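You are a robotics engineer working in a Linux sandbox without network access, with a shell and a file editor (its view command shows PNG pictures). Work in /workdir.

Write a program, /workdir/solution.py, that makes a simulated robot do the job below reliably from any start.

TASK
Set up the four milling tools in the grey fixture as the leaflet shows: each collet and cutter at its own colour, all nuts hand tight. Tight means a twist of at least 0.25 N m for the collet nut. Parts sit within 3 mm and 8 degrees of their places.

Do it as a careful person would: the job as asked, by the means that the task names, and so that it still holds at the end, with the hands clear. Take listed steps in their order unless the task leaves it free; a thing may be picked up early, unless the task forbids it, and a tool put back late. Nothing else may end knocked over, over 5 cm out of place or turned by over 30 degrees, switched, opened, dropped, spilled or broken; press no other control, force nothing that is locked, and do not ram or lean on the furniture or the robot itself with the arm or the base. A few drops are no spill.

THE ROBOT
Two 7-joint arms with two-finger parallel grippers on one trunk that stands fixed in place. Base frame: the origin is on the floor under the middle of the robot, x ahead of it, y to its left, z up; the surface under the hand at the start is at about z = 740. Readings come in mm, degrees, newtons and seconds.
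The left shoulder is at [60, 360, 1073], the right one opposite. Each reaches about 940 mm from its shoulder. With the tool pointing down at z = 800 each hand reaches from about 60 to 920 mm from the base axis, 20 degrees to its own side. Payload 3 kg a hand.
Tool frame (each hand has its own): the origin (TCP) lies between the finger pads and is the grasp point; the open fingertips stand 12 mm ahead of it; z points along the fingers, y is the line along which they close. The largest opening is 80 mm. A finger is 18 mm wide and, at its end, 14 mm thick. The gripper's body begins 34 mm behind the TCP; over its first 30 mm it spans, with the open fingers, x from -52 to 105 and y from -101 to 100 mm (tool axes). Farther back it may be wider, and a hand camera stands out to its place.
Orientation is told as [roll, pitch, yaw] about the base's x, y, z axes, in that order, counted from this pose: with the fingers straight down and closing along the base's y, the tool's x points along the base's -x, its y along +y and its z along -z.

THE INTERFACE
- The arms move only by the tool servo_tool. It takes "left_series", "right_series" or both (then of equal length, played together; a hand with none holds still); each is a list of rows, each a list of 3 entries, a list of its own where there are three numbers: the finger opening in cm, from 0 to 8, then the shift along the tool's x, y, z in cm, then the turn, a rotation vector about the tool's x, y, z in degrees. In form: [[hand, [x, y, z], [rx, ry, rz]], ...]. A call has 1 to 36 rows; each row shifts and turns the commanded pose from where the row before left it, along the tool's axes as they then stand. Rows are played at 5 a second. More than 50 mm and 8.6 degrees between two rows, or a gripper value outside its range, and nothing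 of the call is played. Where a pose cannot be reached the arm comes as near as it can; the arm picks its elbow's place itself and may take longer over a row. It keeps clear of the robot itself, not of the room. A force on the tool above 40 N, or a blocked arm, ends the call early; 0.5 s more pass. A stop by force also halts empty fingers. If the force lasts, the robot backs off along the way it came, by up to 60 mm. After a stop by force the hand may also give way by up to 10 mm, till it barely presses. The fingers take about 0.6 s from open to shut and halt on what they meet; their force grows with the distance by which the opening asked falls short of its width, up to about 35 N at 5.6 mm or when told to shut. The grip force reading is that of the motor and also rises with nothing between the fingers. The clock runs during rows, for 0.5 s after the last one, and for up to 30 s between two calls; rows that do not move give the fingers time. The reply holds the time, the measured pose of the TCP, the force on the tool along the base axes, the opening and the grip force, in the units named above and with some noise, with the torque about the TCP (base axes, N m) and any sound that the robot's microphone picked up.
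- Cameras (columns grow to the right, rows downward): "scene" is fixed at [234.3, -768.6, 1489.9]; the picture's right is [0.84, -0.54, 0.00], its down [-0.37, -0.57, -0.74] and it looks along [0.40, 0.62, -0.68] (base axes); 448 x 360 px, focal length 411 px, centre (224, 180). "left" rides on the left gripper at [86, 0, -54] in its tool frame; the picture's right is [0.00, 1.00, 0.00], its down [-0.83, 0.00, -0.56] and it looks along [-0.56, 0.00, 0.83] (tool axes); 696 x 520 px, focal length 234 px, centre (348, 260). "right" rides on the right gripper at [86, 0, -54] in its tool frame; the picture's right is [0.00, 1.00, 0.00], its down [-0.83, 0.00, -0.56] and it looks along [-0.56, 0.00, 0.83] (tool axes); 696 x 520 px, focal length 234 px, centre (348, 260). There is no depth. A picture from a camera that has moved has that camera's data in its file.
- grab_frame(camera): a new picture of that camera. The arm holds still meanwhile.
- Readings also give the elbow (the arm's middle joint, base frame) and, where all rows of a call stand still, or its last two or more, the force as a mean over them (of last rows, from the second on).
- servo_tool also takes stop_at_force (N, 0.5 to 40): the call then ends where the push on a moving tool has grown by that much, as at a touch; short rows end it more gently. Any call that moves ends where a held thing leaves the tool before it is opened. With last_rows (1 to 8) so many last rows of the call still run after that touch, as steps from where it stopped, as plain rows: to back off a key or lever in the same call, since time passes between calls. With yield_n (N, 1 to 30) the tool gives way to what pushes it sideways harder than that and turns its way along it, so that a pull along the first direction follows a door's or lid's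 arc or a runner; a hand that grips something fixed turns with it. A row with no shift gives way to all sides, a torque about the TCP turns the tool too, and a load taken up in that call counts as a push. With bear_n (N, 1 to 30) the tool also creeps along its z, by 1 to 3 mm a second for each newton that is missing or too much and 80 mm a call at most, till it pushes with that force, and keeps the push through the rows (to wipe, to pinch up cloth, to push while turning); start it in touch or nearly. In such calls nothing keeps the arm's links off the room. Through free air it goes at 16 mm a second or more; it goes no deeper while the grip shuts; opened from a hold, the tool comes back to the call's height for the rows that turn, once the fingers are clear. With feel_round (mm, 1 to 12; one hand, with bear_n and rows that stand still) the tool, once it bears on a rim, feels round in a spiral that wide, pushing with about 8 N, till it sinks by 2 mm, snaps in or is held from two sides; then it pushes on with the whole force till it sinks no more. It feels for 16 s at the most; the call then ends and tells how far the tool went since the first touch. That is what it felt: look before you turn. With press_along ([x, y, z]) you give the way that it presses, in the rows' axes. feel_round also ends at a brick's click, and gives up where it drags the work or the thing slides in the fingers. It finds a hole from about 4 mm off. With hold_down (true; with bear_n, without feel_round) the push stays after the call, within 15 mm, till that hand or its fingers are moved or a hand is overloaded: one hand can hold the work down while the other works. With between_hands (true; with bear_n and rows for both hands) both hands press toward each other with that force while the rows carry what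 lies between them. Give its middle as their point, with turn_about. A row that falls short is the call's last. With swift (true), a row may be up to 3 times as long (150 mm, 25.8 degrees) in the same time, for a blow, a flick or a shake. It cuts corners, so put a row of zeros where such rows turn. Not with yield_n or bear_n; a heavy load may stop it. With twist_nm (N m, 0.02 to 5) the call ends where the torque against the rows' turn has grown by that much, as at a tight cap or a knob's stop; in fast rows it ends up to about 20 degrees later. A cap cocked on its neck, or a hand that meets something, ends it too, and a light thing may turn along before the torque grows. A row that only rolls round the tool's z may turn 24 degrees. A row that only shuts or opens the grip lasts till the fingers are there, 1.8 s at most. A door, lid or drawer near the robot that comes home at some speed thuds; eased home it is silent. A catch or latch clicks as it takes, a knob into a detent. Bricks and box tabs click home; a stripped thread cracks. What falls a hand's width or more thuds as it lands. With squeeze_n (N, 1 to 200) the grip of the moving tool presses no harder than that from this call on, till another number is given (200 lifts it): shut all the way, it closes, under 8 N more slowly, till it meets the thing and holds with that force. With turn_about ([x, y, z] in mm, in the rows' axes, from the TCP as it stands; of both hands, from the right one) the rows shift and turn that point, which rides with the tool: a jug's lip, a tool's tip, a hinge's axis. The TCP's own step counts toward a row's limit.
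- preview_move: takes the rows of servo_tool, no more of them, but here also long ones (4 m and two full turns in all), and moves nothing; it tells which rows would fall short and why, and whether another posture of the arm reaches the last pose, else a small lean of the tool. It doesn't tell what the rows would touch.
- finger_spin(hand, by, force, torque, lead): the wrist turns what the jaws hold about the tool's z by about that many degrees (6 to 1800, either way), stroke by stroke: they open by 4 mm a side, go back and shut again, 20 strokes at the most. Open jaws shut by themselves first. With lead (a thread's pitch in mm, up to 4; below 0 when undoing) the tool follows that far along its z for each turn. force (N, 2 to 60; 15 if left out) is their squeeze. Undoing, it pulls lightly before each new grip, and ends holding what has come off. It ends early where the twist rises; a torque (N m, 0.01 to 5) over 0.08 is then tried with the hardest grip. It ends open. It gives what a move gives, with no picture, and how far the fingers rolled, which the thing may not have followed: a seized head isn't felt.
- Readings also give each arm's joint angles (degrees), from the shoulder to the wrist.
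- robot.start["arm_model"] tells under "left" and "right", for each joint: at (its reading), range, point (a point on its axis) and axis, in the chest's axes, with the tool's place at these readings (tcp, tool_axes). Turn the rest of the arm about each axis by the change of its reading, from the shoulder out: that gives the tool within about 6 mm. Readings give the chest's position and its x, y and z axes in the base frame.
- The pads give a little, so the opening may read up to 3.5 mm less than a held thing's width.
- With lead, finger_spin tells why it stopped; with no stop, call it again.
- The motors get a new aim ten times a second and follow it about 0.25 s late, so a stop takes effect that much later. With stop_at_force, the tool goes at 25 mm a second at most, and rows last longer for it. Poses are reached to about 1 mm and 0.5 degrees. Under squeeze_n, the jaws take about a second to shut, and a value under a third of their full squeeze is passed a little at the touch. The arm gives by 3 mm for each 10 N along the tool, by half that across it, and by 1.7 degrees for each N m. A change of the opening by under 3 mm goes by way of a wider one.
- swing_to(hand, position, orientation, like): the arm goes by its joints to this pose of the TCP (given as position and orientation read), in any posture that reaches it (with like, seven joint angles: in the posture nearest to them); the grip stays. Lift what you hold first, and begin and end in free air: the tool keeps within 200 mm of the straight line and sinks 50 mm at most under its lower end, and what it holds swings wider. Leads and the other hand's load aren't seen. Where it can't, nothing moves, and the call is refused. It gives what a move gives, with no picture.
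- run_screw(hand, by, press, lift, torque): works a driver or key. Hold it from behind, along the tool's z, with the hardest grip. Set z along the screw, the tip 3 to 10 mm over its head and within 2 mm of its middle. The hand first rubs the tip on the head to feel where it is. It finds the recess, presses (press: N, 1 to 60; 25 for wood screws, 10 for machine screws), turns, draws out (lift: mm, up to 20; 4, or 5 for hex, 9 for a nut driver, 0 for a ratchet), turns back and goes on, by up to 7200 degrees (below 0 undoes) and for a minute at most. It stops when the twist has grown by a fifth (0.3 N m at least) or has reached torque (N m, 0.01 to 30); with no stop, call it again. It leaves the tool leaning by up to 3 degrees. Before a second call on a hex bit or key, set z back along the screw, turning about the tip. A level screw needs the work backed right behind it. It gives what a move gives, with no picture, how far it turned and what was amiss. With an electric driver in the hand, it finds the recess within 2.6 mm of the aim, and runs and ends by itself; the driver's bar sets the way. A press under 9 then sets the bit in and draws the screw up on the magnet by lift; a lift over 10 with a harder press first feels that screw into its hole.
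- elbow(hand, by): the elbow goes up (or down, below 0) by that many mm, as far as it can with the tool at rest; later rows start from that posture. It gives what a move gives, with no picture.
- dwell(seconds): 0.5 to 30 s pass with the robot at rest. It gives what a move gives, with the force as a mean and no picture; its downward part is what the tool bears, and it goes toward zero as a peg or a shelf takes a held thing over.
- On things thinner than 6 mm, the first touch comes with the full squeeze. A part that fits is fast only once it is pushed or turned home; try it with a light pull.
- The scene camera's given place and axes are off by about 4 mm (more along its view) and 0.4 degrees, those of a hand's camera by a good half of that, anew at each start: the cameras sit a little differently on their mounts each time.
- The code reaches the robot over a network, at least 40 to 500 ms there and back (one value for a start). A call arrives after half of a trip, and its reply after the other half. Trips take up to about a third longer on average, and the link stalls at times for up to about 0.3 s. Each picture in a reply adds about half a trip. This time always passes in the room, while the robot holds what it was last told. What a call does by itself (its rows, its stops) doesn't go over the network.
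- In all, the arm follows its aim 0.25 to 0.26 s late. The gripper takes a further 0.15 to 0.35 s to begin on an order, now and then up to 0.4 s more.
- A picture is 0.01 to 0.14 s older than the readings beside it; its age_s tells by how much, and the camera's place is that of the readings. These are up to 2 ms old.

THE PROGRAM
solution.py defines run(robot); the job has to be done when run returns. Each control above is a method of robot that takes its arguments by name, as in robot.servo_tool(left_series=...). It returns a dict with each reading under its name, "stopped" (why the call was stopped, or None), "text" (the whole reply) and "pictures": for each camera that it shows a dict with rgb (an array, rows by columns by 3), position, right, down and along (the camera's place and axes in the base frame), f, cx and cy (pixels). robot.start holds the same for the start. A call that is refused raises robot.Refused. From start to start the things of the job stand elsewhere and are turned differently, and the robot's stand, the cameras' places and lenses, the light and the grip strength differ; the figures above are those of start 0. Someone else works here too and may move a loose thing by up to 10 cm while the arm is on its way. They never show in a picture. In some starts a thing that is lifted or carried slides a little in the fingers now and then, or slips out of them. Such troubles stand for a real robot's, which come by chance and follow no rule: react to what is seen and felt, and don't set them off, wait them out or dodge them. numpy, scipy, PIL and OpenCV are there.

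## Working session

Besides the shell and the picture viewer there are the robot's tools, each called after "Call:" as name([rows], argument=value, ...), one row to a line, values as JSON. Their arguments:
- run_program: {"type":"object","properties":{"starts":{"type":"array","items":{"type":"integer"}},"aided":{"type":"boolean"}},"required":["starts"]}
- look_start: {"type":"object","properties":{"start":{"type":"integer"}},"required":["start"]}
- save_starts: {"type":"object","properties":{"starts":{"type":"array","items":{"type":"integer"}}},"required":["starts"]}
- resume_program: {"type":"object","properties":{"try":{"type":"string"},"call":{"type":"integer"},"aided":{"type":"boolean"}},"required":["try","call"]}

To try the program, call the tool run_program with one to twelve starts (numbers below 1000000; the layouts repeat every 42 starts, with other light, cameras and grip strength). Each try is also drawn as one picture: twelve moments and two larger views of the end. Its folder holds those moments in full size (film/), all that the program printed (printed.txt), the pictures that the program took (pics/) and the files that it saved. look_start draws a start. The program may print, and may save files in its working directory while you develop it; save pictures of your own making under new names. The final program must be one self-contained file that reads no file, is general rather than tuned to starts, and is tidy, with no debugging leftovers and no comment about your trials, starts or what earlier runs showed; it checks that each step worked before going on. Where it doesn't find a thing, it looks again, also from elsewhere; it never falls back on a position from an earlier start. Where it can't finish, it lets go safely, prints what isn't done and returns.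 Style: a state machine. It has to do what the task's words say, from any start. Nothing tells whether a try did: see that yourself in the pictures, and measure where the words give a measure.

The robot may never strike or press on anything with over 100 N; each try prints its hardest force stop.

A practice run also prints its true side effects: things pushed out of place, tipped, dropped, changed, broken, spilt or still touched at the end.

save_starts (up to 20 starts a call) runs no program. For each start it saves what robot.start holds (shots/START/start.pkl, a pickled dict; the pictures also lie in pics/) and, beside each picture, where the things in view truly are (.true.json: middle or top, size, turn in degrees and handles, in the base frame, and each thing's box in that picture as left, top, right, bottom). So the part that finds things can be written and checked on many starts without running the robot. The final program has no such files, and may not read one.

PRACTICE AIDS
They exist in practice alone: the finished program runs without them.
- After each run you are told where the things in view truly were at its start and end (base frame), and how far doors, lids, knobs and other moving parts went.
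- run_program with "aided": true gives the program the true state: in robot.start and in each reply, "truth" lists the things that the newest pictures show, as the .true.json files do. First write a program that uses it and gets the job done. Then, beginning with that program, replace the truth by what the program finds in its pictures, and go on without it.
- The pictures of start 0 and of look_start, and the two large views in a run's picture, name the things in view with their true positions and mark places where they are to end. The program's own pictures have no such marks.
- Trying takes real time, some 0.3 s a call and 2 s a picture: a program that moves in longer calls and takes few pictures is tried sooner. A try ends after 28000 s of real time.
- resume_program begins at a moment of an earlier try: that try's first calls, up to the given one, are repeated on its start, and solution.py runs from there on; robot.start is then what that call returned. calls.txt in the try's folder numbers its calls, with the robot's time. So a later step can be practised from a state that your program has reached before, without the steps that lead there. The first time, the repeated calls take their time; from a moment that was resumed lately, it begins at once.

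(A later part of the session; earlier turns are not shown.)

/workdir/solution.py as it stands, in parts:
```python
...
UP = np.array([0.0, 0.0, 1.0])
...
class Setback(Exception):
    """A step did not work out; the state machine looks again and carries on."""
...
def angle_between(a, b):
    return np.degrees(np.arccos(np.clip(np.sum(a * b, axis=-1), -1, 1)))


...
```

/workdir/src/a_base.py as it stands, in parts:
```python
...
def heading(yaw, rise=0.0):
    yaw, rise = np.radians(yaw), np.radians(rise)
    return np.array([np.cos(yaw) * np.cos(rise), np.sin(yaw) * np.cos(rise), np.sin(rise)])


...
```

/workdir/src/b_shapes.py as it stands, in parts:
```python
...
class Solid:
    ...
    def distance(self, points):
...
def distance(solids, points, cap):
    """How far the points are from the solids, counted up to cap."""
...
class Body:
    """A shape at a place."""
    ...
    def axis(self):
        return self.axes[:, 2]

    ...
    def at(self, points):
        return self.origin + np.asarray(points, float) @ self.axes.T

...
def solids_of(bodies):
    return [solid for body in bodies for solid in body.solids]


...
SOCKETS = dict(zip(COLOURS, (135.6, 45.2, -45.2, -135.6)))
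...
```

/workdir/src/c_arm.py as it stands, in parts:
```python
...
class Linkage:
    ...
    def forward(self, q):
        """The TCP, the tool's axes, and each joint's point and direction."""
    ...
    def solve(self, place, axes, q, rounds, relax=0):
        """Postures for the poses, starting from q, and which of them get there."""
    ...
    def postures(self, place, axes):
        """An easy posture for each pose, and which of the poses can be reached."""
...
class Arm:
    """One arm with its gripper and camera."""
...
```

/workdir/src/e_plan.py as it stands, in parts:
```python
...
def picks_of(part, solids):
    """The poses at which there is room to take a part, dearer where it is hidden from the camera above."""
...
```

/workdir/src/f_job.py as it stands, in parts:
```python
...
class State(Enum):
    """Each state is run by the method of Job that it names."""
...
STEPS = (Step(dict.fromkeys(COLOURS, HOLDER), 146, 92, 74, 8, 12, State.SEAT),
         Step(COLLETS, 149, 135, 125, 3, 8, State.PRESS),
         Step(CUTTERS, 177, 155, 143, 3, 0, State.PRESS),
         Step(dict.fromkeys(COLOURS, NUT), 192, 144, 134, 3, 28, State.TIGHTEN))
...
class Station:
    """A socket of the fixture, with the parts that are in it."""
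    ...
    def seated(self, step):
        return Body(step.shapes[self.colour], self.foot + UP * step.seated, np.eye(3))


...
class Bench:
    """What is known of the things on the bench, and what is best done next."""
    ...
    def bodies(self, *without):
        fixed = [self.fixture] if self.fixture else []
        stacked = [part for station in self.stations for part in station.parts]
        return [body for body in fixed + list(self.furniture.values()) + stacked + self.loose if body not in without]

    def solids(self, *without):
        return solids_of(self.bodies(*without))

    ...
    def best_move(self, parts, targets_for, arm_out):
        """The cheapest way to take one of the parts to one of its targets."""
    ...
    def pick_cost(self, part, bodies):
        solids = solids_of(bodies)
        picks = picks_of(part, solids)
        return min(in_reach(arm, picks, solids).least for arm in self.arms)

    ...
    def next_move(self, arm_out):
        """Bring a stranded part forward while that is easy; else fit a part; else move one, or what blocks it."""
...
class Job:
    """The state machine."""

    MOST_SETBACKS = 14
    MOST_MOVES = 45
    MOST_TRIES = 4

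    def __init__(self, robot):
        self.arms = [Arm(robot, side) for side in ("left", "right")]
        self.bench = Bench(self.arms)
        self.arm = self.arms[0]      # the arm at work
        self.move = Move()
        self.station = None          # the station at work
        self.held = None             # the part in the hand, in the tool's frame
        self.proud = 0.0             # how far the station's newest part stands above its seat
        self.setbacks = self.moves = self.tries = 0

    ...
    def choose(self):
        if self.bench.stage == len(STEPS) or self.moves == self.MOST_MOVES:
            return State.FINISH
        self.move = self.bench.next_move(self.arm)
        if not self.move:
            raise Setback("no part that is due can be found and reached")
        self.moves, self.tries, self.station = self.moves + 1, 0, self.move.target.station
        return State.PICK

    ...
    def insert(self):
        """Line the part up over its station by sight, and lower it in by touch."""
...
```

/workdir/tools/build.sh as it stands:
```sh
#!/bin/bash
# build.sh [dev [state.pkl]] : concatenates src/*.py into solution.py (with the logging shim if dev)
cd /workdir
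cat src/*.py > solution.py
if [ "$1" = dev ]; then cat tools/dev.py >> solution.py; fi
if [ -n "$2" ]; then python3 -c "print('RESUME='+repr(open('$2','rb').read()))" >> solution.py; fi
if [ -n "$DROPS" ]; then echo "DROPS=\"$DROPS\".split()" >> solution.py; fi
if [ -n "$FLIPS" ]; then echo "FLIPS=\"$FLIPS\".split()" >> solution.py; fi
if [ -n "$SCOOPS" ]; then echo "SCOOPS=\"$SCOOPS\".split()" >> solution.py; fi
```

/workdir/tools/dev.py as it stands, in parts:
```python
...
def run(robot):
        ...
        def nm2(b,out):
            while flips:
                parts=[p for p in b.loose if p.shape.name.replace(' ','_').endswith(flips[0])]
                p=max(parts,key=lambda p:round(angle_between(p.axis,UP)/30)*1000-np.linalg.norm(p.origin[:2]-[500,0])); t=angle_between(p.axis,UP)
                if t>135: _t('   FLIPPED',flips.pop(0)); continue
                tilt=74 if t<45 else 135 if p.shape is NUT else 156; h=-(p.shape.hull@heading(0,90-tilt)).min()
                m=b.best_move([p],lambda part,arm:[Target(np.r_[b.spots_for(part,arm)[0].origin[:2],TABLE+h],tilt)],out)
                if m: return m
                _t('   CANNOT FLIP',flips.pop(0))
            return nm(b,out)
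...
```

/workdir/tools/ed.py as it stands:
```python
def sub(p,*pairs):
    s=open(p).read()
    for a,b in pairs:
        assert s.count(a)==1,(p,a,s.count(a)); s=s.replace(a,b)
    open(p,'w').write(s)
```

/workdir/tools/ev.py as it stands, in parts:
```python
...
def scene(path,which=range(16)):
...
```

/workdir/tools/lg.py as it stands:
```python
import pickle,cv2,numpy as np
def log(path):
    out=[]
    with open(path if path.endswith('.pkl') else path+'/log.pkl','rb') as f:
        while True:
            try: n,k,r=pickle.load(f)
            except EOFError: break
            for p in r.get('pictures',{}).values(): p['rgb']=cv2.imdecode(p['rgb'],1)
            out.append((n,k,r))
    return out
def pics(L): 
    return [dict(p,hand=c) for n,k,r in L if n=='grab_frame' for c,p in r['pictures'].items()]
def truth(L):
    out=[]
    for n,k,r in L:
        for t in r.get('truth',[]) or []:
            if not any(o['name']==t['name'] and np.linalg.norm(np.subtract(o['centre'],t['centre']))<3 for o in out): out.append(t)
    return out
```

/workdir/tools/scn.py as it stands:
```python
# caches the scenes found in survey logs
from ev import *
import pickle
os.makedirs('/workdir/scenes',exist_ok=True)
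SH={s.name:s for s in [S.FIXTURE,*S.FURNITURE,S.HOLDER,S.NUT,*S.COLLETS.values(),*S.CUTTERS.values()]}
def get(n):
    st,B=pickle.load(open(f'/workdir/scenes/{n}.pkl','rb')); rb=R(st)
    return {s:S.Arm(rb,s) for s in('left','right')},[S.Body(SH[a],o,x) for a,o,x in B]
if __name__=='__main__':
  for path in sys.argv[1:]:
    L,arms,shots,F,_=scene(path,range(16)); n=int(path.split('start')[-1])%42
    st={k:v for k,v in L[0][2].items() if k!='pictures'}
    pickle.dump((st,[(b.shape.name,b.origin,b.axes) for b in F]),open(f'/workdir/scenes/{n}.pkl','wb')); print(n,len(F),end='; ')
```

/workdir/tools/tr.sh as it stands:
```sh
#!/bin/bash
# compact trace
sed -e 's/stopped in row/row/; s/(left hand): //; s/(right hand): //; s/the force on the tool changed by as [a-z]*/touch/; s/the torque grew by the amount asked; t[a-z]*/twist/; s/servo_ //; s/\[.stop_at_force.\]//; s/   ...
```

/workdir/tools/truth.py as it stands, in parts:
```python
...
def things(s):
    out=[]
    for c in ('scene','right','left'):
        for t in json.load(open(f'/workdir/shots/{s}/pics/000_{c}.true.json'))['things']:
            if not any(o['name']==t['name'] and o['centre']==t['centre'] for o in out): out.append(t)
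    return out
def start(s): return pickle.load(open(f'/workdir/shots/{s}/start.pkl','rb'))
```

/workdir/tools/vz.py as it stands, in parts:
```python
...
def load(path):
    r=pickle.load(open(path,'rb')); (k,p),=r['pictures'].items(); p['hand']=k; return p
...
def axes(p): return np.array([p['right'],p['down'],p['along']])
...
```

```bash
cd /workdir && tools/build.sh && cat > tools/st.py <<'EOF'
# loads a saved state into a Bench
from scn import *
def state(path,n):
    arms,_=get(n); A=list(arms.values())
    k,B,done,me=pickle.load(open(path,'rb')); B=[S.Body(SH[a],o,x) for a,o,x in B]; b=S.Bench(A); b.fixture=B.pop(0)
    while B and B[0].shape in S.FURNITURE: x=B.pop(0); b.furniture[x.shape]=x
    for (c,y),(d,np_) in zip(S.SOCKETS.items(),done):
        b.stations.append(S.Station(c,b.fixture.at([0,y,0]),[B.pop(0) for _ in range(np_)],d))
    b.loose=B
    return b
EOF
cd tools && cat > /tmp/q1.py <<'EOF'
import sys; sys.path.insert(0,'/workdir/tools')
from st import *
b=state('/workdir/runs/025_start74/state0799.pkl',32)
for x in b.bodies(): print(x.shape.name,x.origin.round(),x.axis.round(2), x.axes[:,0].round(2))
p=[x for x in b.loose if x.shape is S.HOLDER][0]
sol=b.solids(p); P=S.picks_of(p,sol); print(len(P))
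arm=b.arms[0]; L=arm.linkage; print(L.points, L.low,L.high)
d=np.linalg.norm(P.places-L.points[0],axis=1); print(d.min(),d.max())
q,r=L.postures(P.places,P.axes); print(r.sum())
L.low[3]=10
q,r=L.postures(P.places,P.axes); print(r.sum())
for i in np.flatnonzero(r)[:20]: print(P.costs[i].round(1),P.widths[i],P.axes[i][:,2].round(2),q[i].round())
print(pickle.load(open('/workdir/scenes/32.pkl','rb'))[0]['arm_model']['left']['range'])
EOF
python3 /tmp/q1.py
```

```text
fixture [ 680. -169.  740.] [ 0. -0.  1.] [ 1.  0. -0.]
carrier [699. 170. 740.] [0. 0. 1.] [-0.  1. -0.]
block [ 690. -528.  740.] [0. 0. 1.] [ 1.    0.05 -0.  ]
leaflet [ 925. -165.  740.] [0. 0. 1.] [ 0.99 -0.13 -0.  ]
tool holder [679. -34. 814.] [0. 0. 1.] [1. 0. 0.]
tool holder [ 680. -215.  814.] [0. 0. 1.] [1. 0. 0.]
tool holder [ 680. -305.  814.] [0. 0. 1.] [1. 0. 0.]
tool holder [964. 121. 760.] [-0.8   0.54  0.27] [-0.33 -0.03 -0.94]
collet nut [ 840. -247.  752.] [0. 0. 1.] [ 1. -0. -0.]
collet nut [ 816. -102.  752.] [0. 0. 1.] [ 1. -0. -0.]
collet nut [ 747. -281.  752.] [-0.  0.  1.] [1. 0. 0.]
collet nut [829.  29. 752.] [-0.  0.  1.] [1. 0. 0.]
green collet [392. -19. 757.] [ 0. -0. -1.] [-1. -0. -0.]
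red collet [ 719. -497.  763.] [ 0. -0.  1.] [ 1.  0. -0.]
yellow collet [ 569. -323.  757.] [0. 0. 1.] [ 1. -0. -0.]
blue collet [ 678. -461.  757.] [-0.  0.  1.] [1. 0. 0.]
yellow cutter [ 782. -554.  781.] [ 0. -0.  1.] [ 1.  0. -0.]
red cutter [ 662. -560.  781.] [ 0. -0.  1.] [ 1.  0. -0.]
green cutter [ 602. -563.  781.] [0. 0. 1.] [ 1. -0. -0.]
blue cutter [ 722. -557.  781.] [-0.  0.  1.] [1. 0. 0.]
295
[[  60.   360.  1073.1]
 [  60.   360.  1073.1]
 [  36.2  365.1 1388.2]
 [ 114.9  341.2 1394.5]
 [ 460.8  237.7 1239.8]
 [ 460.8  237.7 1239.8]
 [ 545.1  212.7 1132.8]] [-157.  -92. -157.   35. -157.  -26. -202.] [ 72.  92. 157. 167. 157. 172. 112.]
938.470515076886 1004.615555529943
0
0
[[-164.0, 164.0], [-99.0, 99.0], [-164.0, 164.0], [6.0, 174.0], [-164.0, 164.0], [-33.0, 179.0], [-209.0, 119.0]]
```

```bash
cd /workdir && ls shots | tr '\n' ' '; ls shots/32 shots/32/pics; cat tools/off.py; python3 -c "
import json,glob
for f in glob.glob('shots/32/pics/*scene.true.json'):
    d=json.load(open(f)); print(str(d)[:1800])
"; head -c 1500 runs/025_start74/calls.txt
```

```text
0 1 10 11 12 13 14 15 16 17 18 19 2 20 21 22 23 24 25 26 27 28 29 3 30 31 32 33 34 35 36 37 38 39 4 40 41 42 43 5 6 7 8 84 9 shots/32:
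pics
start.pkl

shots/32/pics:
000_left.json
000_left.png
000_left.true.json
000_right.json
000_right.png
000_right.true.json
000_scene.json
000_scene.png
000_scene.true.json
"""offline access to the program's parts and logs"""
import sys,glob,types,time
sys.path.insert(0,'/workdir/tools')
import os
os.environ.setdefault('OMP_NUM_THREADS','1'); os.environ.setdefault('OPENBLAS_NUM_THREADS','1')
import numpy as np, cv2
from lg import log,truth
from vz import mont
np.set_printoptions(precision=2,suppress=True,linewidth=170)
S=types.ModuleType('S'); sys.modules['S']=S
for f in sorted(glob.glob('/workdir/src/*.py')): exec(compile(open(f).read(),f,'exec'),S.__dict__)
class R:
    Refused=Exception
    def __init__(s,st): s.start=st
def replay(path,arms=None,which=None):
    L=log(path); rb=R(L[0][2]); arms=arms or {s:S.Arm(rb,s) for s in('left','right')}; shots=[]; last=L[0][2]; n_=0
    for i,(n,k,r) in enumerate(L):
        if n=='grab_frame':
            if which is None or n_ in which:
                a=arms[k['camera']]; a.reply=last; sh=S.Shot(a,r['pictures'][k['camera']]); sh.rgb=r['pictures'][k['camera']]['rgb']; sh.call=i; sh.truth=r.get('truth'); sh.hide_behind([]); shots.append(sh)
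            n_+=1
        elif 'left_position' in r: last=r
    return L,arms,shots
def draw(sh,bodies,scale=2,col=(255,0,255),all=False):
    im=cv2.resize(sh.rgb,None,fx=scale,fy=scale,interpolation=cv2.INTER_CUBIC)
    for b in bodies:
        P=b.at(b.shape.outline((sh.eye-b.origin)@b.axes)[:,:3]); uv,d=sh.project(P); ok=(d>20) if all else sh.locate(P)[2]
        for u,v in np.round((uv[ok]+.5)*scale-.5).astype(int):
            if 0<=u<im.shape[1]-1 and 0<=v<im.shape[0]-1: im[v:v+1+(scale>2),u:u+1+(scale>2)]=col
    return im
def yaw(b): return np.degrees(np.arctan2(b.axes[1,0],b.axes[0,0]))
NAMES={'ball nose cutter':'red cutter','taper cutter':'yellow cutter','end cutter':'green cutter','roughing cutter':'blue cutter'}
def tname(t): return NAMES.get(t['name'],t['name'])
def taxis(t): return S.heading(t['yaw'],90-t['tilt'])
def tcentre(t):
    c=np.array(t['centre'])
    return c+taxis(t)*(35-t['size'][2]/2) if 'cutter' in t['name'] else c
{'time_s': 0.0, 'things': [{'name': 'tool holder', 'centre': [555.0, -99.0, 763.0], 'size': [46.0, 49.0, 116.0], 'yaw': -48.0, 'tilt': 90, 'foot_top_z': [740.0, 786.0], 'box': [171, 151, 218, 174]}, {'name': 'red collet', 'centre': [719.0, -498.0, 763.0], 'size': [24.0, 23.0, 34.0], 'yaw': -177.0, 'tilt': 0, 'foot_top_z': [746.0, 780.0], 'box': [345, 262, 359, 278]}, {'name': 'ball nose cutter', 'centre': [662.0, -561.0, 779.0], 'size': [12.0, 12.0, 66.0], 'yaw': -177.0, 'tilt': 0, 'foot_top_z': [746.0, 812.0], 'box': [344, 296, 354, 313]}, {'name': 'tool holder', 'centre': [505.0, -173.0, 763.0], 'size': [46.0, 49.0, 116.0], 'yaw': 88.0, 'tilt': 90, 'foot_top_z': [740.0, 786.0], 'box': [173, 171, 200, 214]}, {'name': 'yellow collet', 'centre': [570.0, -324.0, 757.0], 'size': [24.0, 23.0, 34.0], 'yaw': 40.0, 'tilt': 0, 'foot_top_z':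 [740.0, 774.0], 'box': [239, 226, 250, 243]}, {'name': 'taper cutter', 'centre': [782.0, -555.0, 781.0], 'size': [14.0, 14.0, 71.0], 'yaw': -177.0, 'tilt': 0, 'foot_top_z': [746.0, 817.0], 'box': [392, 268, 404, 286]}, {'name': 'tool holder', 'centre': [912.0, 135.0, 763.0], 'size': [46.0, 49.0, 116.0], 'yaw': 144.0, 'tilt': 90, 'foot_top_z': [740.0, 786.0]}, {'name': 'green collet', 'centre': [880.0, -456.0, 757.0], 'size': [24.0, 23.0, 34.0], 'yaw': 40.0, 'tilt': 0, 'foot_top_z': [740.0, 774.0], 'box': [395, 220, 409, 237]}, {'name': 'end cutter', 'centre': [602.0, -564.0, 781.0], 'size': [12.0, 12.0, 70.0], 'yaw': -177.0, 'tilt': 0, 'foot_top_z': [746.0, 816.0], 'box': [316, 309, 327, 328]}, {'name': 'tool holder', 'centre': [732.0, 46.0, 762.0], 'size': [46.0, 49.0, 116.0], 'yaw': -113.0, 'tilt': 73, 'foot_top_z': [715.0, 809.0], 'box': [213, 97, 256, 112]}, {'name': 'blue collet', 'centre': [678.0, -462.0, 757.0], 'size': [24.0, 23.0, 3
1 2.3 s swing_to
2 3.4 s servo_tool
3 5.7 s swing_to
4 7.6 s servo_tool
5 7.9 s grab_frame
6 10.7 s swing_to
7 11.7 s servo_tool
8 12.1 s grab_frame
9 14.0 s swing_to
10 15.1 s servo_tool
11 15.5 s grab_frame
12 18.4 s swing_to
13 19.5 s servo_tool
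14 19.9 s grab_frame
15 22.9 s swing_to
16 23.9 s servo_tool
17 24.3 s grab_frame
18 28.6 s swing_to
19 29.7 s servo_tool
20 30.0 s grab_frame
21 34.0 s swing_to
22 35.1 s servo_tool
23 35.4 s grab_frame
24 38.0 s swing_to
25 41.0 s swing_to
26 42.1 s servo_tool
27 44.4 s swing_to
28 45.5 s servo_tool
29 45.9 s grab_frame
30 48.0 s swing_to
31 49.1 s servo_tool
32 49.5 s grab_frame
33 52.3 s swing_to
34 53.3 s servo_tool
35 53.7 s grab_frame
36 56.3 s swing_to
37 58.3 s servo_tool
38 58.7 s grab_frame
39 61.3 s swing_to
40 63.1 s servo_tool
41 63.5 s grab_frame
42 66.4 s swing_to
43 67.5 s servo_tool
44 67.9 s grab_frame
45 70.5 s swing_to
46 71.6 s servo_tool
47 72.0 s grab_frame
48 76.2 s swing_to
49 77.3 s servo_tool
50 77.7 s grab_frame
51 81.7 s swing_to
52 82.8 s servo_tool
53 83.1 s grab_frame
54 109.7 s swing_to
55 112.7 s swing_to
56 113.9 s servo_tool
57 114.3 s grab_frame
58 116.0 s servo_tool
59 117.3 s servo_tool
60 118.4 s servo_tool
61 121.8 s servo_tool
62 123.2 s servo_tool
63 125.1 s servo_tool
64 126.5 s servo_tool
65 128.8 s swing_to
66 131.3 s swing_to
67 133.4 s servo_tool
68 137.4 s servo_tool
69 138.9 s servo_tool
70 140.8 s servo_tool
71 142.3 s servo_tool
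72 143.4 s servo_tool
73 146.1 s swing_to
74 148.8 # notes (dev only)
```

```bash
cd /workdir && cat tools/truth.py; cat > tools/tsc.py <<'EOF'
# scenes from the truth of saved starts
from scn import *
import truth as TR
def tscene(n):
    T=TR.things(n); st=pickle.load(open(f'/workdir/shots/{n}/start.pkl','rb')); rb=R(st)
    return [S.Arm(rb,s) for s in('left','right')],T
if __name__=='__main__':
    for n in (32,1):
        A,T=tscene(n)
        for t in T: print({k:v for k,v in t.items() if k!='box'})
        for b in get(n)[1][:4]: print(b.shape.name,b.origin,yaw(b))
EOF
cd tools && python3 tsc.py | cut -c1-200
```

```text
import json,pickle,numpy as np
def things(s):
    out=[]
    for c in ('scene','right','left'):
        for t in json.load(open(f'/workdir/shots/{s}/pics/000_{c}.true.json'))['things']:
            if not any(o['name']==t['name'] and o['centre']==t['centre'] for o in out): out.append(t)
    return out
def start(s): return pickle.load(open(f'/workdir/shots/{s}/start.pkl','rb'))
{'name': 'tool holder', 'centre': [555.0, -99.0, 763.0], 'size': [46.0, 49.0, 116.0], 'yaw': -48.0, 'tilt': 90, 'foot_top_z': [740.0, 786.0]}
{'name': 'red collet', 'centre': [719.0, -498.0, 763.0], 'size': [24.0, 23.0, 34.0], 'yaw': -177.0, 'tilt': 0, 'foot_top_z': [746.0, 780.0]}
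{'name': 'ball nose cutter', 'centre': [662.0, -561.0, 779.0], 'size': [12.0, 12.0, 66.0], 'yaw': -177.0, 'tilt': 0, 'foot_top_z': [746.0, 812.0]}
{'name': 'tool holder', 'centre': [505.0, -173.0, 763.0], 'size': [46.0, 49.0, 116.0], 'yaw': 88.0, 'tilt': 90, 'foot_top_z': [740.0, 786.0]}
{'name': 'yellow collet', 'centre': [570.0, -324.0, 757.0], 'size': [24.0, 23.0, 34.0], 'yaw': 40.0, 'tilt': 0, 'foot_top_z': [740.0, 774.0]}
{'name': 'taper cutter', 'centre': [782.0, -555.0, 781.0], 'size': [14.0, 14.0, 71.0], 'yaw': -177.0, 'tilt': 0, 'foot_top_z': [746.0, 817.0]}
{'name': 'tool holder', 'centre': [912.0, 135.0, 763.0], 'size': [46.0, 49.0, 116.0], 'yaw': 144.0, 'tilt': 90, 'foot_top_z': [740.0, 786.0]}
{'name': 'green collet', 'centre': [880.0, -456.0, 757.0], 'size': [24.0, 23.0, 34.0], 'yaw': 40.0, 'tilt': 0, 'foot_top_z': [740.0, 774.0]}
{'name': 'end cutter', 'centre': [602.0, -564.0, 781.0], 'size': [12.0, 12.0, 70.0], 'yaw': -177.0, 'tilt': 0, 'foot_top_z': [746.0, 816.0]}
{'name': 'tool holder', 'centre': [732.0, 46.0, 762.0], 'size': [46.0, 49.0, 116.0], 'yaw': -113.0, 'tilt': 73, 'foot_top_z': [715.0, 809.0]}
{'name': 'blue collet', 'centre': [678.0, -462.0, 757.0], 'size': [24.0, 23.0, 34.0], 'yaw': 106.0, 'tilt': 0, 'foot_top_z': [740.0, 774.0]}
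{'name': 'roughing cutter', 'centre': [722.0, -558.0, 780.0], 'size': [16.0, 16.0, 68.0], 'yaw': -177.0, 'tilt': 0, 'foot_top_z': [746.0, 814.0]}
{'name': 'collet nut', 'centre': [830.0, 28.0, 752.0], 'size': [42.0, 42.0, 25.0], 'yaw': -179.0, 'tilt': 0, 'foot_top_z': [740.0, 765.0]}
{'name': 'collet nut', 'centre': [817.0, -103.0, 752.0], 'size': [42.0, 42.0, 25.0], 'yaw': -56.0, 'tilt': 0, 'foot_top_z': [740.0, 765.0]}
{'name': 'collet nut', 'centre': [840.0, -248.0, 752.0], 'size': [42.0, 42.0, 25.0], 'yaw': 135.0, 'tilt': 0, 'foot_top_z': [740.0, 765.0]}
{'name': 'collet nut', 'centre': [747.0, -282.0, 752.0], 'size': [42.0, 42.0, 25.0], 'yaw': -16.0, 'tilt': 0, 'foot_top_z': [740.0, 765.0]}
fixture [ 680.53 -169.91  740.  ] 0.0806436742696268
carrier [699.49 170.02 740.  ] -89.91202115492213
block [ 691.7  -528.85  740.  ] -176.98783046881346
leaflet [ 925.75 -164.18  740.  ] -7.408033862581587
{'name': 'tool holder', 'centre': [486.0, 111.0, 763.0], 'size': [46.0, 49.0, 116.0], 'yaw': -140.0, 'tilt': 90, 'foot_top_z': [740.0, 786.0]}
{'name': 'red collet', 'centre': [709.0, -319.0, 757.0], 'size': [24.0, 23.0, 34.0], 'yaw': 62.0, 'tilt': 0, 'foot_top_z': [740.0, 774.0]}
{'name': 'ball nose cutter', 'centre': [639.0, -480.0, 779.0], 'size': [12.0, 12.0, 66.0], 'yaw': -177.0, 'tilt': 0, 'foot_top_z': [746.0, 812.0]}
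{'name': 'tool holder', 'centre': [486.0, -52.0, 763.0], 'size': [46.0, 49.0, 116.0], 'yaw': -32.0, 'tilt': 90, 'foot_top_z': [740.0, 786.0]}
{'name': 'yellow collet', 'centre': [534.0, -214.0, 757.0], 'size': [24.0, 23.0, 34.0], 'yaw': -158.0, 'tilt': 0, 'foot_top_z': [740.0, 774.0]}
{'name': 'taper cutter', 'centre': [759.0, -474.0, 781.0], 'size': [14.0, 14.0, 71.0], 'yaw': -177.0, 'tilt': 0, 'foot_top_z': [746.0, 817.0]}
{'name': 'tool holder', 'centre': [421.0, 246.0, 763.0], 'size': [46.0, 49.0, 116.0], 'yaw': 45.0, 'tilt': 90, 'foot_top_z': [740.0, 786.0]}
{'name': 'green collet', 'centre': [825.0, -374.0, 757.0], 'size': [24.0, 23.0, 34.0], 'yaw': 14.0, 'tilt': 0, 'foot_top_z': [740.0, 774.0]}
{'name': 'end cutter', 'centre': [579.0, -483.0, 781.0], 'size': [12.0, 12.0, 70.0], 'yaw': -177.0, 'tilt': 0, 'foot_top_z': [746.0, 816.0]}
{'name': 'tool holder', 'centre': [699.0, -55.0, 763.0], 'size': [46.0, 49.0, 116.0], 'yaw': -39.0, 'tilt': 90, 'foot_top_z': [740.0, 786.0]}
{'name': 'blue collet', 'centre': [615.0, -353.0, 751.0], 'size': [24.0, 23.0, 34.0], 'yaw': 175.0, 'tilt': 83, 'foot_top_z': [734.0, 768.0]}
{'name': 'roughing cutter', 'centre': [699.0, -477.0, 780.0], 'size': [16.0, 16.0, 68.0], 'yaw': -177.0, 'tilt': 0, 'foot_top_z': [746.0, 814.0]}
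{'name': 'collet nut', 'centre': [733.0, 72.0, 752.0], 'size': [42.0, 42.0, 25.0], 'yaw': -73.0, 'tilt': 0, 'foot_top_z': [740.0, 765.0]}
{'name': 'collet nut', 'centre': [827.0, -18.0, 752.0], 'size': [42.0, 42.0, 25.0], 'yaw': 21.0, 'tilt': 0, 'foot_top_z': [740.0, 765.0]}
{'name': 'collet nut', 'centre': [736.0, -184.0, 752.0], 'size': [42.0, 42.0, 25.0], 'yaw': 136.0, 'tilt': 0, 'foot_top_z': [740.0, 765.0]}
{'name': 'collet nut', 'centre': [775.0, -296.0, 752.0], 'size': [42.0, 42.0, 25.0], 'yaw': 114.0, 'tilt': 0, 'foot_top_z': [740.0, 765.0]}
fixture [ 629.84 -120.68  740.  ] -0.08448749400883335
carrier [650.26 220.07 740.  ] -0.1276439290833443
block [ 667.39 -448.14  740.  ] 2.8502251284109734
leaflet [ 884.36 -212.02  740.  ] 2.2238586143094845
```

```bash
cd /workdir/tools && cat > mv.py <<'EOF'
# coverage of the planner for parts that someone has moved
from scn import *
from dataclasses import replace
def cases(seed,count):
    rng=np.random.default_rng(seed)
    while count:
        n=int(rng.choice([1,2,4,12,13,15,18,24,32,35,38,41])); arms,F=get(n); A=list(arms.values())
        p=F[4+rng.integers(len(F)-4)]; stage=[i for i,s in enumerate(S.STEPS) if p.shape in s.shapes.values()][0]
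        if stage==2 or p.origin[2]>765 or (stage==1 and p.origin[2]>760): continue
        q=replace(p,origin=p.origin+S.heading(rng.uniform(0,360))*rng.uniform(40,100))
        others=[b for b in F if b is not p]
        if S.distance(S.solids_of(others),q.at(q.shape.hull),20).min()<8: continue
        B=S.Bench(A); B.fixture=F[0]; B.furniture={b.shape:b for b in F[1:4]}
        B.stations=[S.Station(c,F[0].at([0,y,0])) for c,y in S.SOCKETS.items()]
        free=[s for s in B.stations if S.STEPS[stage].shapes[s.colour] is p.shape]; free=free[rng.integers(len(free))]
        for st in B.stations:
            k=stage+(st is not free); st.parts=[st.seated(s) for s in S.STEPS[:k]]; st.done=k
        later={s for step in S.STEPS[stage+1:] for s in step.shapes.values()}
        B.loose=[q]+[b for b in F[4:] if b.shape in later]; B.stranded=lambda:[]
        count-=1
        yield n,B,q
if __name__=='__main__':
    k=0
    for n,B,q in cases(int(sys.argv[1]),int(sys.argv[2])):
        c=B.pick_cost(q,B.bodies(q)); k+=1
        if c>12:
            d=min(np.linalg.norm(q.origin-a.linkage.points[0]) for a in B.arms)
            gaps={b.shape.name:int(S.distance(b.solids,q.at(q.shape.hull),99).min()) for b in B.bodies(q)}
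            free=B.pick_cost(q,[q][:0])
            print(k,n,q.shape.name,q.origin.round(),f'cost {c:.0f} alone {free:.0f} reach {d:.0f}',{a:b for a,b in gaps.items() if b<70},'other:',bool(B.next_move(B.arms[0])) if c==np.inf else '',flush=True)
EOF
(timeout 500 python3 mv.py 1 150 > /tmp/mv1.txt &) ; timeout 500 python3 mv.py 2 150 > /tmp/mv2.txt; cat /tmp/mv1.txt /tmp/mv2.txt
```

```text
29 32 collet nut [888.  35. 752.] cost inf alone 5 reach 946 {'leaflet': 41} other: False
37 13 green collet [ 967. -668.  757.] cost inf alone inf reach 1009 {} other: False
45 13 green collet [ 971. -609.  757.] cost inf alone inf reach 995 {} other: False
53 32 collet nut [918.  49. 752.] cost inf alone inf reach 967 {'leaflet': 14} other: False
63 13 green collet [ 957. -578.  757.] cost inf alone inf reach 976 {'leaflet': 42} other: False
90 13 collet nut [ 916. -375.  752.] cost inf alone 1 reach 914 {'leaflet': 8} other: False
58 32 collet nut [858. -14. 752.] cost inf alone 2 reach 927 {'leaflet': 66} other: False
72 13 green collet [ 927. -656.  757.] cost inf alone inf reach 969 {} other: False
112 4 collet nut [863. -69. 752.] cost inf alone 1 reach 912 {'leaflet': 17} other: False
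129 13 collet nut [ 912. -400.  752.] cost inf alone 1 reach 911 {'leaflet': 14} other: False
```

```bash
cd /workdir/tools && cat > /tmp/q2.py <<'EOF'
import sys; sys.path.insert(0,'/workdir/tools')
from st import *
b=state('/workdir/runs/025_start74/state0799.pkl',32)
p=[x for x in b.loose if x.shape is S.HOLDER][0]
sol=b.solids(p); P=S.picks_of(p,sol)
arm=b.arms[0]; L=arm.linkage
d=np.linalg.norm(P.places-L.points[0],axis=1); P=P[np.argsort(d)[:40]]
for lo in (35,28):
    L.low[3]=lo
    q,r=L.postures(P.places,P.axes); q,r=L.solve(P.places,P.axes,q,100)
    e=np.linalg.norm(L.forward(q)[0]-P.places,axis=1)
    for i in np.argsort(e)[:6]: print(lo,e[i].round(1),r[i],np.linalg.norm(P.places[i]-L.points[0]).round(),P.costs[i].round(1),P.widths[i],P.axes[i][:,2].round(2),P.axes[i][:,0].round(2),q[i].round())
EOF
python3 /tmp/q2.py
```

```text
35 4.7 False 938.0 6.5 31.0 [ 0.58 -0.39 -0.71] [ 0.59 -0.4   0.7 ] [  -6.   92.   46.   40.  -38.   18. -202.]
35 5.0 False 938.0 7.1 31.0 [ 0.53 -0.23 -0.81] [ 0.6  -0.57  0.56] [   3.   88.   27.   35.  -28.   26. -202.]
35 7.4 False 938.0 5.7 31.0 [ 0.53 -0.47 -0.71] [ 0.67 -0.27  0.69] [  -3.   92.   44.   35.  -25.   24. -202.]
35 10.4 False 938.0 7.8 31.0 [ 0.49 -0.54 -0.68] [ 0.74 -0.15  0.65] [  -8.   92.   52.   42.  -24.   24. -202.]
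35 11.0 False 938.0 13.3 31.0 [ 0.5  -0.02 -0.87] [-0.62  0.69 -0.38] [ 17.  84.  -8.  35.  -0.  31. -25.]
35 14.0 False 938.0 7.4 31.0 [ 0.64 -0.51 -0.58] [ 0.57 -0.19  0.8 ] [ -11.   92.   51.   50.  -33.    6. -202.]
28 3.3 False 938.0 7.1 31.0 [ 0.53 -0.23 -0.81] [ 0.6  -0.57  0.56] [   3.   92.   34.   28.  -35.   30. -202.]
28 4.7 False 938.0 6.5 31.0 [ 0.58 -0.39 -0.71] [ 0.59 -0.4   0.7 ] [  -6.   92.   46.   40.  -38.   18. -202.]
28 7.6 False 938.0 5.7 31.0 [ 0.53 -0.47 -0.71] [ 0.67 -0.27  0.69] [  -7.   92.   50.   41.  -31.   21. -202.]
28 9.3 False 938.0 13.3 31.0 [ 0.5  -0.02 -0.87] [-0.62  0.69 -0.38] [ 17.  88.  -8.  28.  -0.  34. -25.]
28 10.4 False 938.0 7.8 31.0 [ 0.49 -0.54 -0.68] [ 0.74 -0.15  0.65] [  -8.   92.   52.   42.  -24.   24. -202.]
28 14.0 False 938.0 7.4 31.0 [ 0.64 -0.51 -0.58] [ 0.57 -0.19  0.8 ] [ -11.   92.   51.   50.  -33.    6. -202.]
```

```bash
cd /workdir && for r in 017_start15 021_start24 023_start24 024_start77; do echo == $r; tools/tr.sh runs/$r | grep -B4 -A6 -E "SETBACK|sound" | grep -v -E "touch z|check|twist" | cut -c1-150 | head -60; done
```

```text
== 017_start15
#97 t=200 pick holder [819.5 316.1 763.2] left cost 4.6 w32 lean 0 aside
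 see #104 holder g=0.64 moved [0.6 0.1 0. ] 0.2 err [-0.9 1.2 0.3] tilt 90.1/90
#110 t=229 put_down
 #114 [] row 4 the held thing left the tool; the comman z 803.7 F [-0.3, 0.2, -0.2] w 0.0 
 SETBACK the left arm was stopped: row 4 the held thing left the tool; the commanded pose is now the measured one
#114 t=238 recover
#116 t=242 survey
 found 3 15 least 0.58 [array([ 0.4, 1.2, 0.8, 0.1, -0.2, 0.1]), array([-1.9, 2.5, 2.9, 0.4, 0.1, 0. ])]
#168 t=316 pick holder [434.2 44.4 761. ] right cost 1.8 w32 lean 34 GREEN
 see #173 holder g=0.68 moved [ 1.3 -0.3 -0.1] 0.3 err [ 0.6 0.1 -0.1] tilt 74.7/74
#181 t=359 insert
--
 proud 0.1 err [-0.1 -1.1 -0. ] tilt 0.0/0
#483 t=967 pick blue cutter [ 700.4 -372.4 781. ] right cost 1.5 w15.6 lean 0 BLUE
 see #488 blue cutter g=0.66 moved [-0.1 0. -0. ] 0.0 err [ 1.3 0.7 -0. ] tilt 0.1/0
 SETBACK the blue cutter has slipped out of the hand
#494 t=992 recover
#496 t=995 survey
 found 3 8 least 0.62 [array([ 0.4, 1.2, 0.8, 0.1, -0.2, 0.1]), array([-1.9, 2.5, 2.9, 0.4, 0.1, 0. ])]
#547 t=1067 pick green cutter [ 581.3 -390.7 780.9] right cost 1.5 w11.4 lean 0 GREEN
 see #552 green cutter g=0.67 moved [ 0.7 -0.9 -0.1] 0.1 err [ 1. 0.3 -0.2] tilt 0.1/0
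#557 t=1098 insert
--
 proud 0.2 err [-0.4 0.3 -0. ] tilt 0.0/0
#1079 t=2273 pick nut [824.5 -35.7 752.5] right cost 6.8 w42 lean 10 YELLOW
 see #1084 nut g=0.76 moved [ 1.8 -0.4 -0. ] 0.0 err [1.2 1. 0.5] tilt 0.1/0
 SETBACK the nut has slipped out of the hand
#1089 t=2292 recover
#1091 t=2295 survey
 found 3 1 least 0.74 [array([ 0.4, 1.2, 0.8, 0.1, -0.2, 0.1]), array([-1.9, 2.5, 2.9, 0.4, 0.1, 0. ])]
#1143 t=2372 pick nut [825.9 -35.4 752.5] right cost 12.1 w42 lean 20 YELLOW
 see #1150 nut g=0.75 moved [ 1.6 -0.2 -0.2] 0.2 err [0.5 0.4 0.3] tilt 0.2/0
#1155 t=2401 insert
== 021_start24
#0 t=0 survey
 found 3 16 least 0.56 [array([ 1.1, 4.1, 4.2, 0.3, -0.2, 0.1]), array([-0.5, 0.8, 3.4, 0.2, -0.2, 0.2])]
#53 t=68 pick holder [408.7 214.5 762.3] right cost 2.7 w32 lean 40 BLUE
 SETBACK swing_to was refused: it found no way there; nothing moved
#54 t=100 recover
#56 t=103 survey
 found 3 16 least 0.55 [array([ 1.1, 4.1, 4.2, 0.3, -0.2, 0.1]), array([-0.5, 0.8, 3.4, 0.2, -0.2, 0.2])]
#107 t=172 pick holder [539. -13.7 764.3] left cost 2.7 w32 lean 40 RED
 see #111 holder g=0.70 moved [-0.1 -0.2 -0. ] 0.1 err [-0.1 -0.9 -0.7] tilt 89.9/90
#116 t=216 insert
--
 proud 0.3 err [0.1 0.3 0. ] tilt 0.0/0
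#187 t=379 pick holder [408.7 214.3 762.6] right cost 3.7 w32 lean 40 BLUE
 SETBACK swing_to was refused: it found no way there; nothing moved
#190 t=394 recover
#192 t=397 survey
 found 3 14 least 0.56 [array([ 1.1, 4.1, 4.2, 0.3, -0.2, 0.1]), array([-0.5, 0.8, 3.4, 0.2, -0.2, 0.2])]
#243 t=460 pick holder [408.7 214.3 762.6] right cost 3.7 w32 lean 40 BLUE
 SETBACK swing_to was refused: it found no way there; nothing moved
#246 t=498 recover
#248 t=500 survey
 found 3 14 least 0.55 [array([ 1.1, 4.1, 4.2, 0.3, -0.2, 0.1]), array([-0.5, 0.8, 3.4, 0.2, -0.2, 0.2])]
#299 t=565 pick holder [408.6 214. 762.7] right cost 3.7 w32 lean 40 BLUE
 SETBACK swing_to was refused: it found no way there; nothing moved
#302 t=602 recover
#304 t=604 survey
 found 3 14 least 0.56 [array([ 1.1, 4.1, 4.2, 0.3, -0.2, 0.1]), array([-0.5, 0.8, 3.4, 0.2, -0.2, 0.2])]
#355 t=667 pick holder [408.5 214.5 762.3] right cost 3.7 w32 lean 40 BLUE
 SETBACK swing_to was refused: it found no way there; nothing moved
#358 t=704 recover
#360 t=708 survey
 found 3 14 least 0.55 [array([ 1.1, 4.1, 4.2, 0.3, -0.2, 0.1]), array([-0.5, 0.8, 3.4, 0.2, -0.2, 0.2])]
#411 t=775 pick holder [408.7 214.3 762.6] right cost 3.7 w32 lean 40 BLUE
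 SETBACK swing_to was refused: it found no way there; nothing moved
#414 t=812 recover
#416 t=814 survey
 found 3 14 least 0.54 [array([ 1.1, 4.1, 4.2, 0.3, -0.2, 0.1]), array([-0.5, 0.8, 3.4, 0.2, -0.2, 0.2])]
#467 t=880 pick holder [408.5 214.1 762.8] right cost 3.7 w32 lean 40 BLUE
 SETBACK swing_to was refused: it found no way there; nothing moved
#470 t=917 recover
#472 t=920 survey
 found 3 14 least 0.56 [array([ 1.1, 4.1, 4.2, 0.3, -0.2, 0.1]), array([-0.5, 0.8, 3.4, 0.2, -0.2, 0.2])]
#523 t=984 pick holder [408.7 214.4 762.6] right cost 3.7 w32 lean 40 BLUE
 SETBACK swing_to was refused: it found no way there; nothing moved
#526 t=1022 recover
#528 t=1026 survey
 found 3 14 least 0.56 [array([ 1.1, 4.1, 4.2, 0.3, -0.2, 0.1]), array([-0.5, 0.8, 3.4, 0.2, -0.2, 0.2])]
#579 t=1090 pick holder [408.9 214.4 762.6] right cost 3.7 w32 lean 40 BLUE
 SETBACK swing_to was refused: it found no way there; nothing moved
#582 t=1126 recover
#584 t=1129 finish
end #585 t=1132 setbacks 9
== 023_start24
== 024_start77
 proud 0.2 err [ 0.8 -0.2 0. ] tilt 0.0/0
#138 t=281 pick holder [838.7 15. 762.6] right cost 6.2 w16 lean 20 aside
 see #144 holder g=0.72 moved [ 0.3 -1.3 0.1] 0.8 err [ 1.1 -0.3 -0.3] tilt 90.8/90
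 SETBACK the holder has slipped out of the hand
#150 t=307 recover
#152 t=310 survey
 found 3 14 least 0.57 [array([ 2.4, 4.5, -0.3, 0. , 0.3, -0.2]), array([-0.1, 2. , 2.2, -0. , 0. , -0.1])]
#204 t=378 pick holder [ 726.4 -115.2 762.7] left cost 7.4 w16 lean 10 aside
 see #207 holder g=0.66 moved [-0.7 0.2 0.1] 0.1 err [-0.3 -0. -0.1] tilt 90.1/90
#212 t=420 put_down
 #214 swing_ [] stopped the held thing left the tool; the commanded pose z 910.2 F [-0.3, -0.7, 0.6] w 0.0 
 SETBACK the left arm was stopped: stopped the held thing left the tool; the commanded pose is now the measured one
#214 t=422 recover
#216 t=425 survey
 found 3 14 least 0.57 [array([ 2.4, 4.5, -0.3, 0. , 0.3, -0.2]), array([-0.1, 2. , 2.2, -0. , 0. , -0.1])]
#269 t=493 pick holder [ 739.1 -193.2 761.5] right cost 3.9 w32 lean 16 YELLOW
 see #273 holder g=0.72 moved [0.4 0.2 0. ] 0.3 err [ 1.5 -0. -0.5] tilt 73.3/73
#278 t=537 insert
--
 rests [440.5 22.7 760.9] 0.72 err [-0.5 0.7 -0.1] tilt 74.3/74
#360 t=700 pick holder [440.5 22.7 760.9] right cost 2.8 w32 lean 34 BLUE
 see #367 holder g=0.65 moved [ 1.7 -1.4 -0.1] 0.2 err [ 1.2 -0.7 -0.2] tilt 74.5/74
 SETBACK the holder has slipped out of the hand
#372 t=728 recover
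#374 t=731 survey
 found 3 13 least 0.57 [array([ 2.4, 4.5, -0.3, 0. , 0.3, -0.2]), array([-0.1, 2. , 2.2, -0. , 0. , -0.1])]
#426 t=799 pick holder [432. 12.1 760.9] right cost 5.7 w32 lean 17 BLUE
 see #433 holder g=0.64 moved [ 0.8 -0.2 -0.1] 0.5 err [ 0.8 -0.2 -0.2] tilt 73.9/74
#439 t=851 insertsed: can't read runs/023_start24/trace.txt: No such file or directory
```

```bash
cd /workdir && python3 - <<'EOF'
import sys; sys.path.insert(0,'tools')
from ed import sub
sub('src/f_job.py',
("""    MOST_TRIES = 4

""","""    MOST_TRIES = 4
    MOST_SEARCHES = 3

"""),
("self.setbacks = self.moves = self.tries = 0","self.setbacks = self.moves = self.tries = self.searches = 0"),
("""        if not self.move:
            raise Setback("no part that is due can be found and reached")
""","""        self.searches = 0 if self.move else self.searches + 1
        if not self.move:
            print("No part that is due can be found and reached.")
            return State.SURVEY if self.searches < self.MOST_SEARCHES else State.FINISH
"""))
sub('tools/dev.py',
("m=b.best_move([p],lambda","m=b.best_move([x for x in parts if abs(angle_between(x.axis,UP)-t)<20],lambda"))
EOF
DROPS="red_cutter" FLIPS="nut green_collet" SCOOPS="red_cutter green_collet" tools/build.sh dev && python3 -m py_compile solution.py
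```

```text
(no output)
```

Call:
run_program(starts=[46], aided=true)

```text
start 46: the program ran to its end; ended at 1391 s after 711 calls; force stops 0; side effects: none; picture: runs/026_start46/film.png
truly, at the start (base frame, mm): tool holder middle [819.0, 172.0, 763.0], turned -93.0 degrees; red collet middle [740.0, -167.0, 757.0], turned 58.0 degrees; ball nose cutter middle [630.0, -393.0, 779.0], turned 179.0 degrees; tool holder middle [807.0, 359.0, 763.0], turned -11.0 degrees; yellow collet middle [560.0, -237.0, 757.0], turned 69.0 degrees; taper cutter middle [750.0, -396.0, 781.0], turned 179.0 degrees; tool holder middle [517.0, 179.0, 762.0], turned -6.0 degrees; green collet middle [816.0, -281.0, 757.0], turned 173.0 degrees; end cutter middle [570.0, -392.0, 781.0], turned 179.0 degrees; tool holder middle [436.0, 247.0, 763.0], turned 178.0 degrees; blue collet middle [552.0, -167.0, 757.0], turned 173.0 degrees; roughing cutter middle [690.0, -394.0, 780.0], turned 179.0 degrees; collet nut middle [726.0, 79.0, 752.0], turned 40.0 degrees; collet nut middle [840.0, 2.0, 752.0], turned -56.0 degrees; collet nut middle [713.0, -72.0, 752.0], turned -96.0 degrees; collet nut middle [823.0, -217.0, 752.0], turned 172.0 degrees
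truly, at the end (base frame, mm): tool holder middle [630.0, 24.0, 814.0], turned 92.0 degrees; red collet middle [631.0, 115.0, 865.0], turned 99.0 degrees; ball nose cutter middle [463.0, -68.0, 745.0], turned 178.0 degrees; tool holder middle [630.0, -66.0, 814.0], turned 90.0 degrees; yellow collet middle [630.0, 24.0, 865.0], turned 121.0 degrees; taper cutter middle [630.0, 24.0, 883.0], turned -113.0 degrees; tool holder middle [630.0, 115.0, 814.0], turned 89.0 degrees; green collet middle [630.0, -66.0, 865.0], turned -39.0 degrees; end cutter middle [630.0, -65.0, 883.0], turned -120.0 degrees; tool holder middle [631.0, -155.0, 814.0], turned 90.0 degrees; blue collet middle [630.0, -155.0, 865.0], turned 165.0 degrees; roughing cutter middle [452.0, -206.0, 747.0], turned -180.0 degrees; collet nut middle [726.0, 79.0, 752.0], turned 40.0 degrees; collet nut middle [380.0, 121.0, 752.0], turned 144.0 degrees; collet nut middle [713.0, -72.0, 752.0], turned -96.0 degrees; collet nut middle [414.0, -11.0, 753.0], turned 32.0 degrees
Setback in insert: forced drop
Setback in put_down: there is no way to set the red cutter down
Setback in put_down: there is no way to set the red cutter down
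Setback in put_down: there is no way to set the red cutter down
Setback in put_down: there is no way to set the red cutter down
Setback in put_down: there is no way to set the red cutter down
Setback in put_down: there is no way to set the red cutter down
Setback in put_down: there is no way to set the red cutter down
Setback in put_down: there is no way to set the red cutter down
Setback in put_down: there is no way to set the red cutter down
Setback in put_down: there is no way to set the red cutter down
Setback in put_down: there is no way to set the red cutter down
Not done at the red socket: red cutter, collet nut.
Not done at the yellow socket: collet nut.
Not done at the green socket: collet nut.
Not done at the blue socket: collet nut.
```

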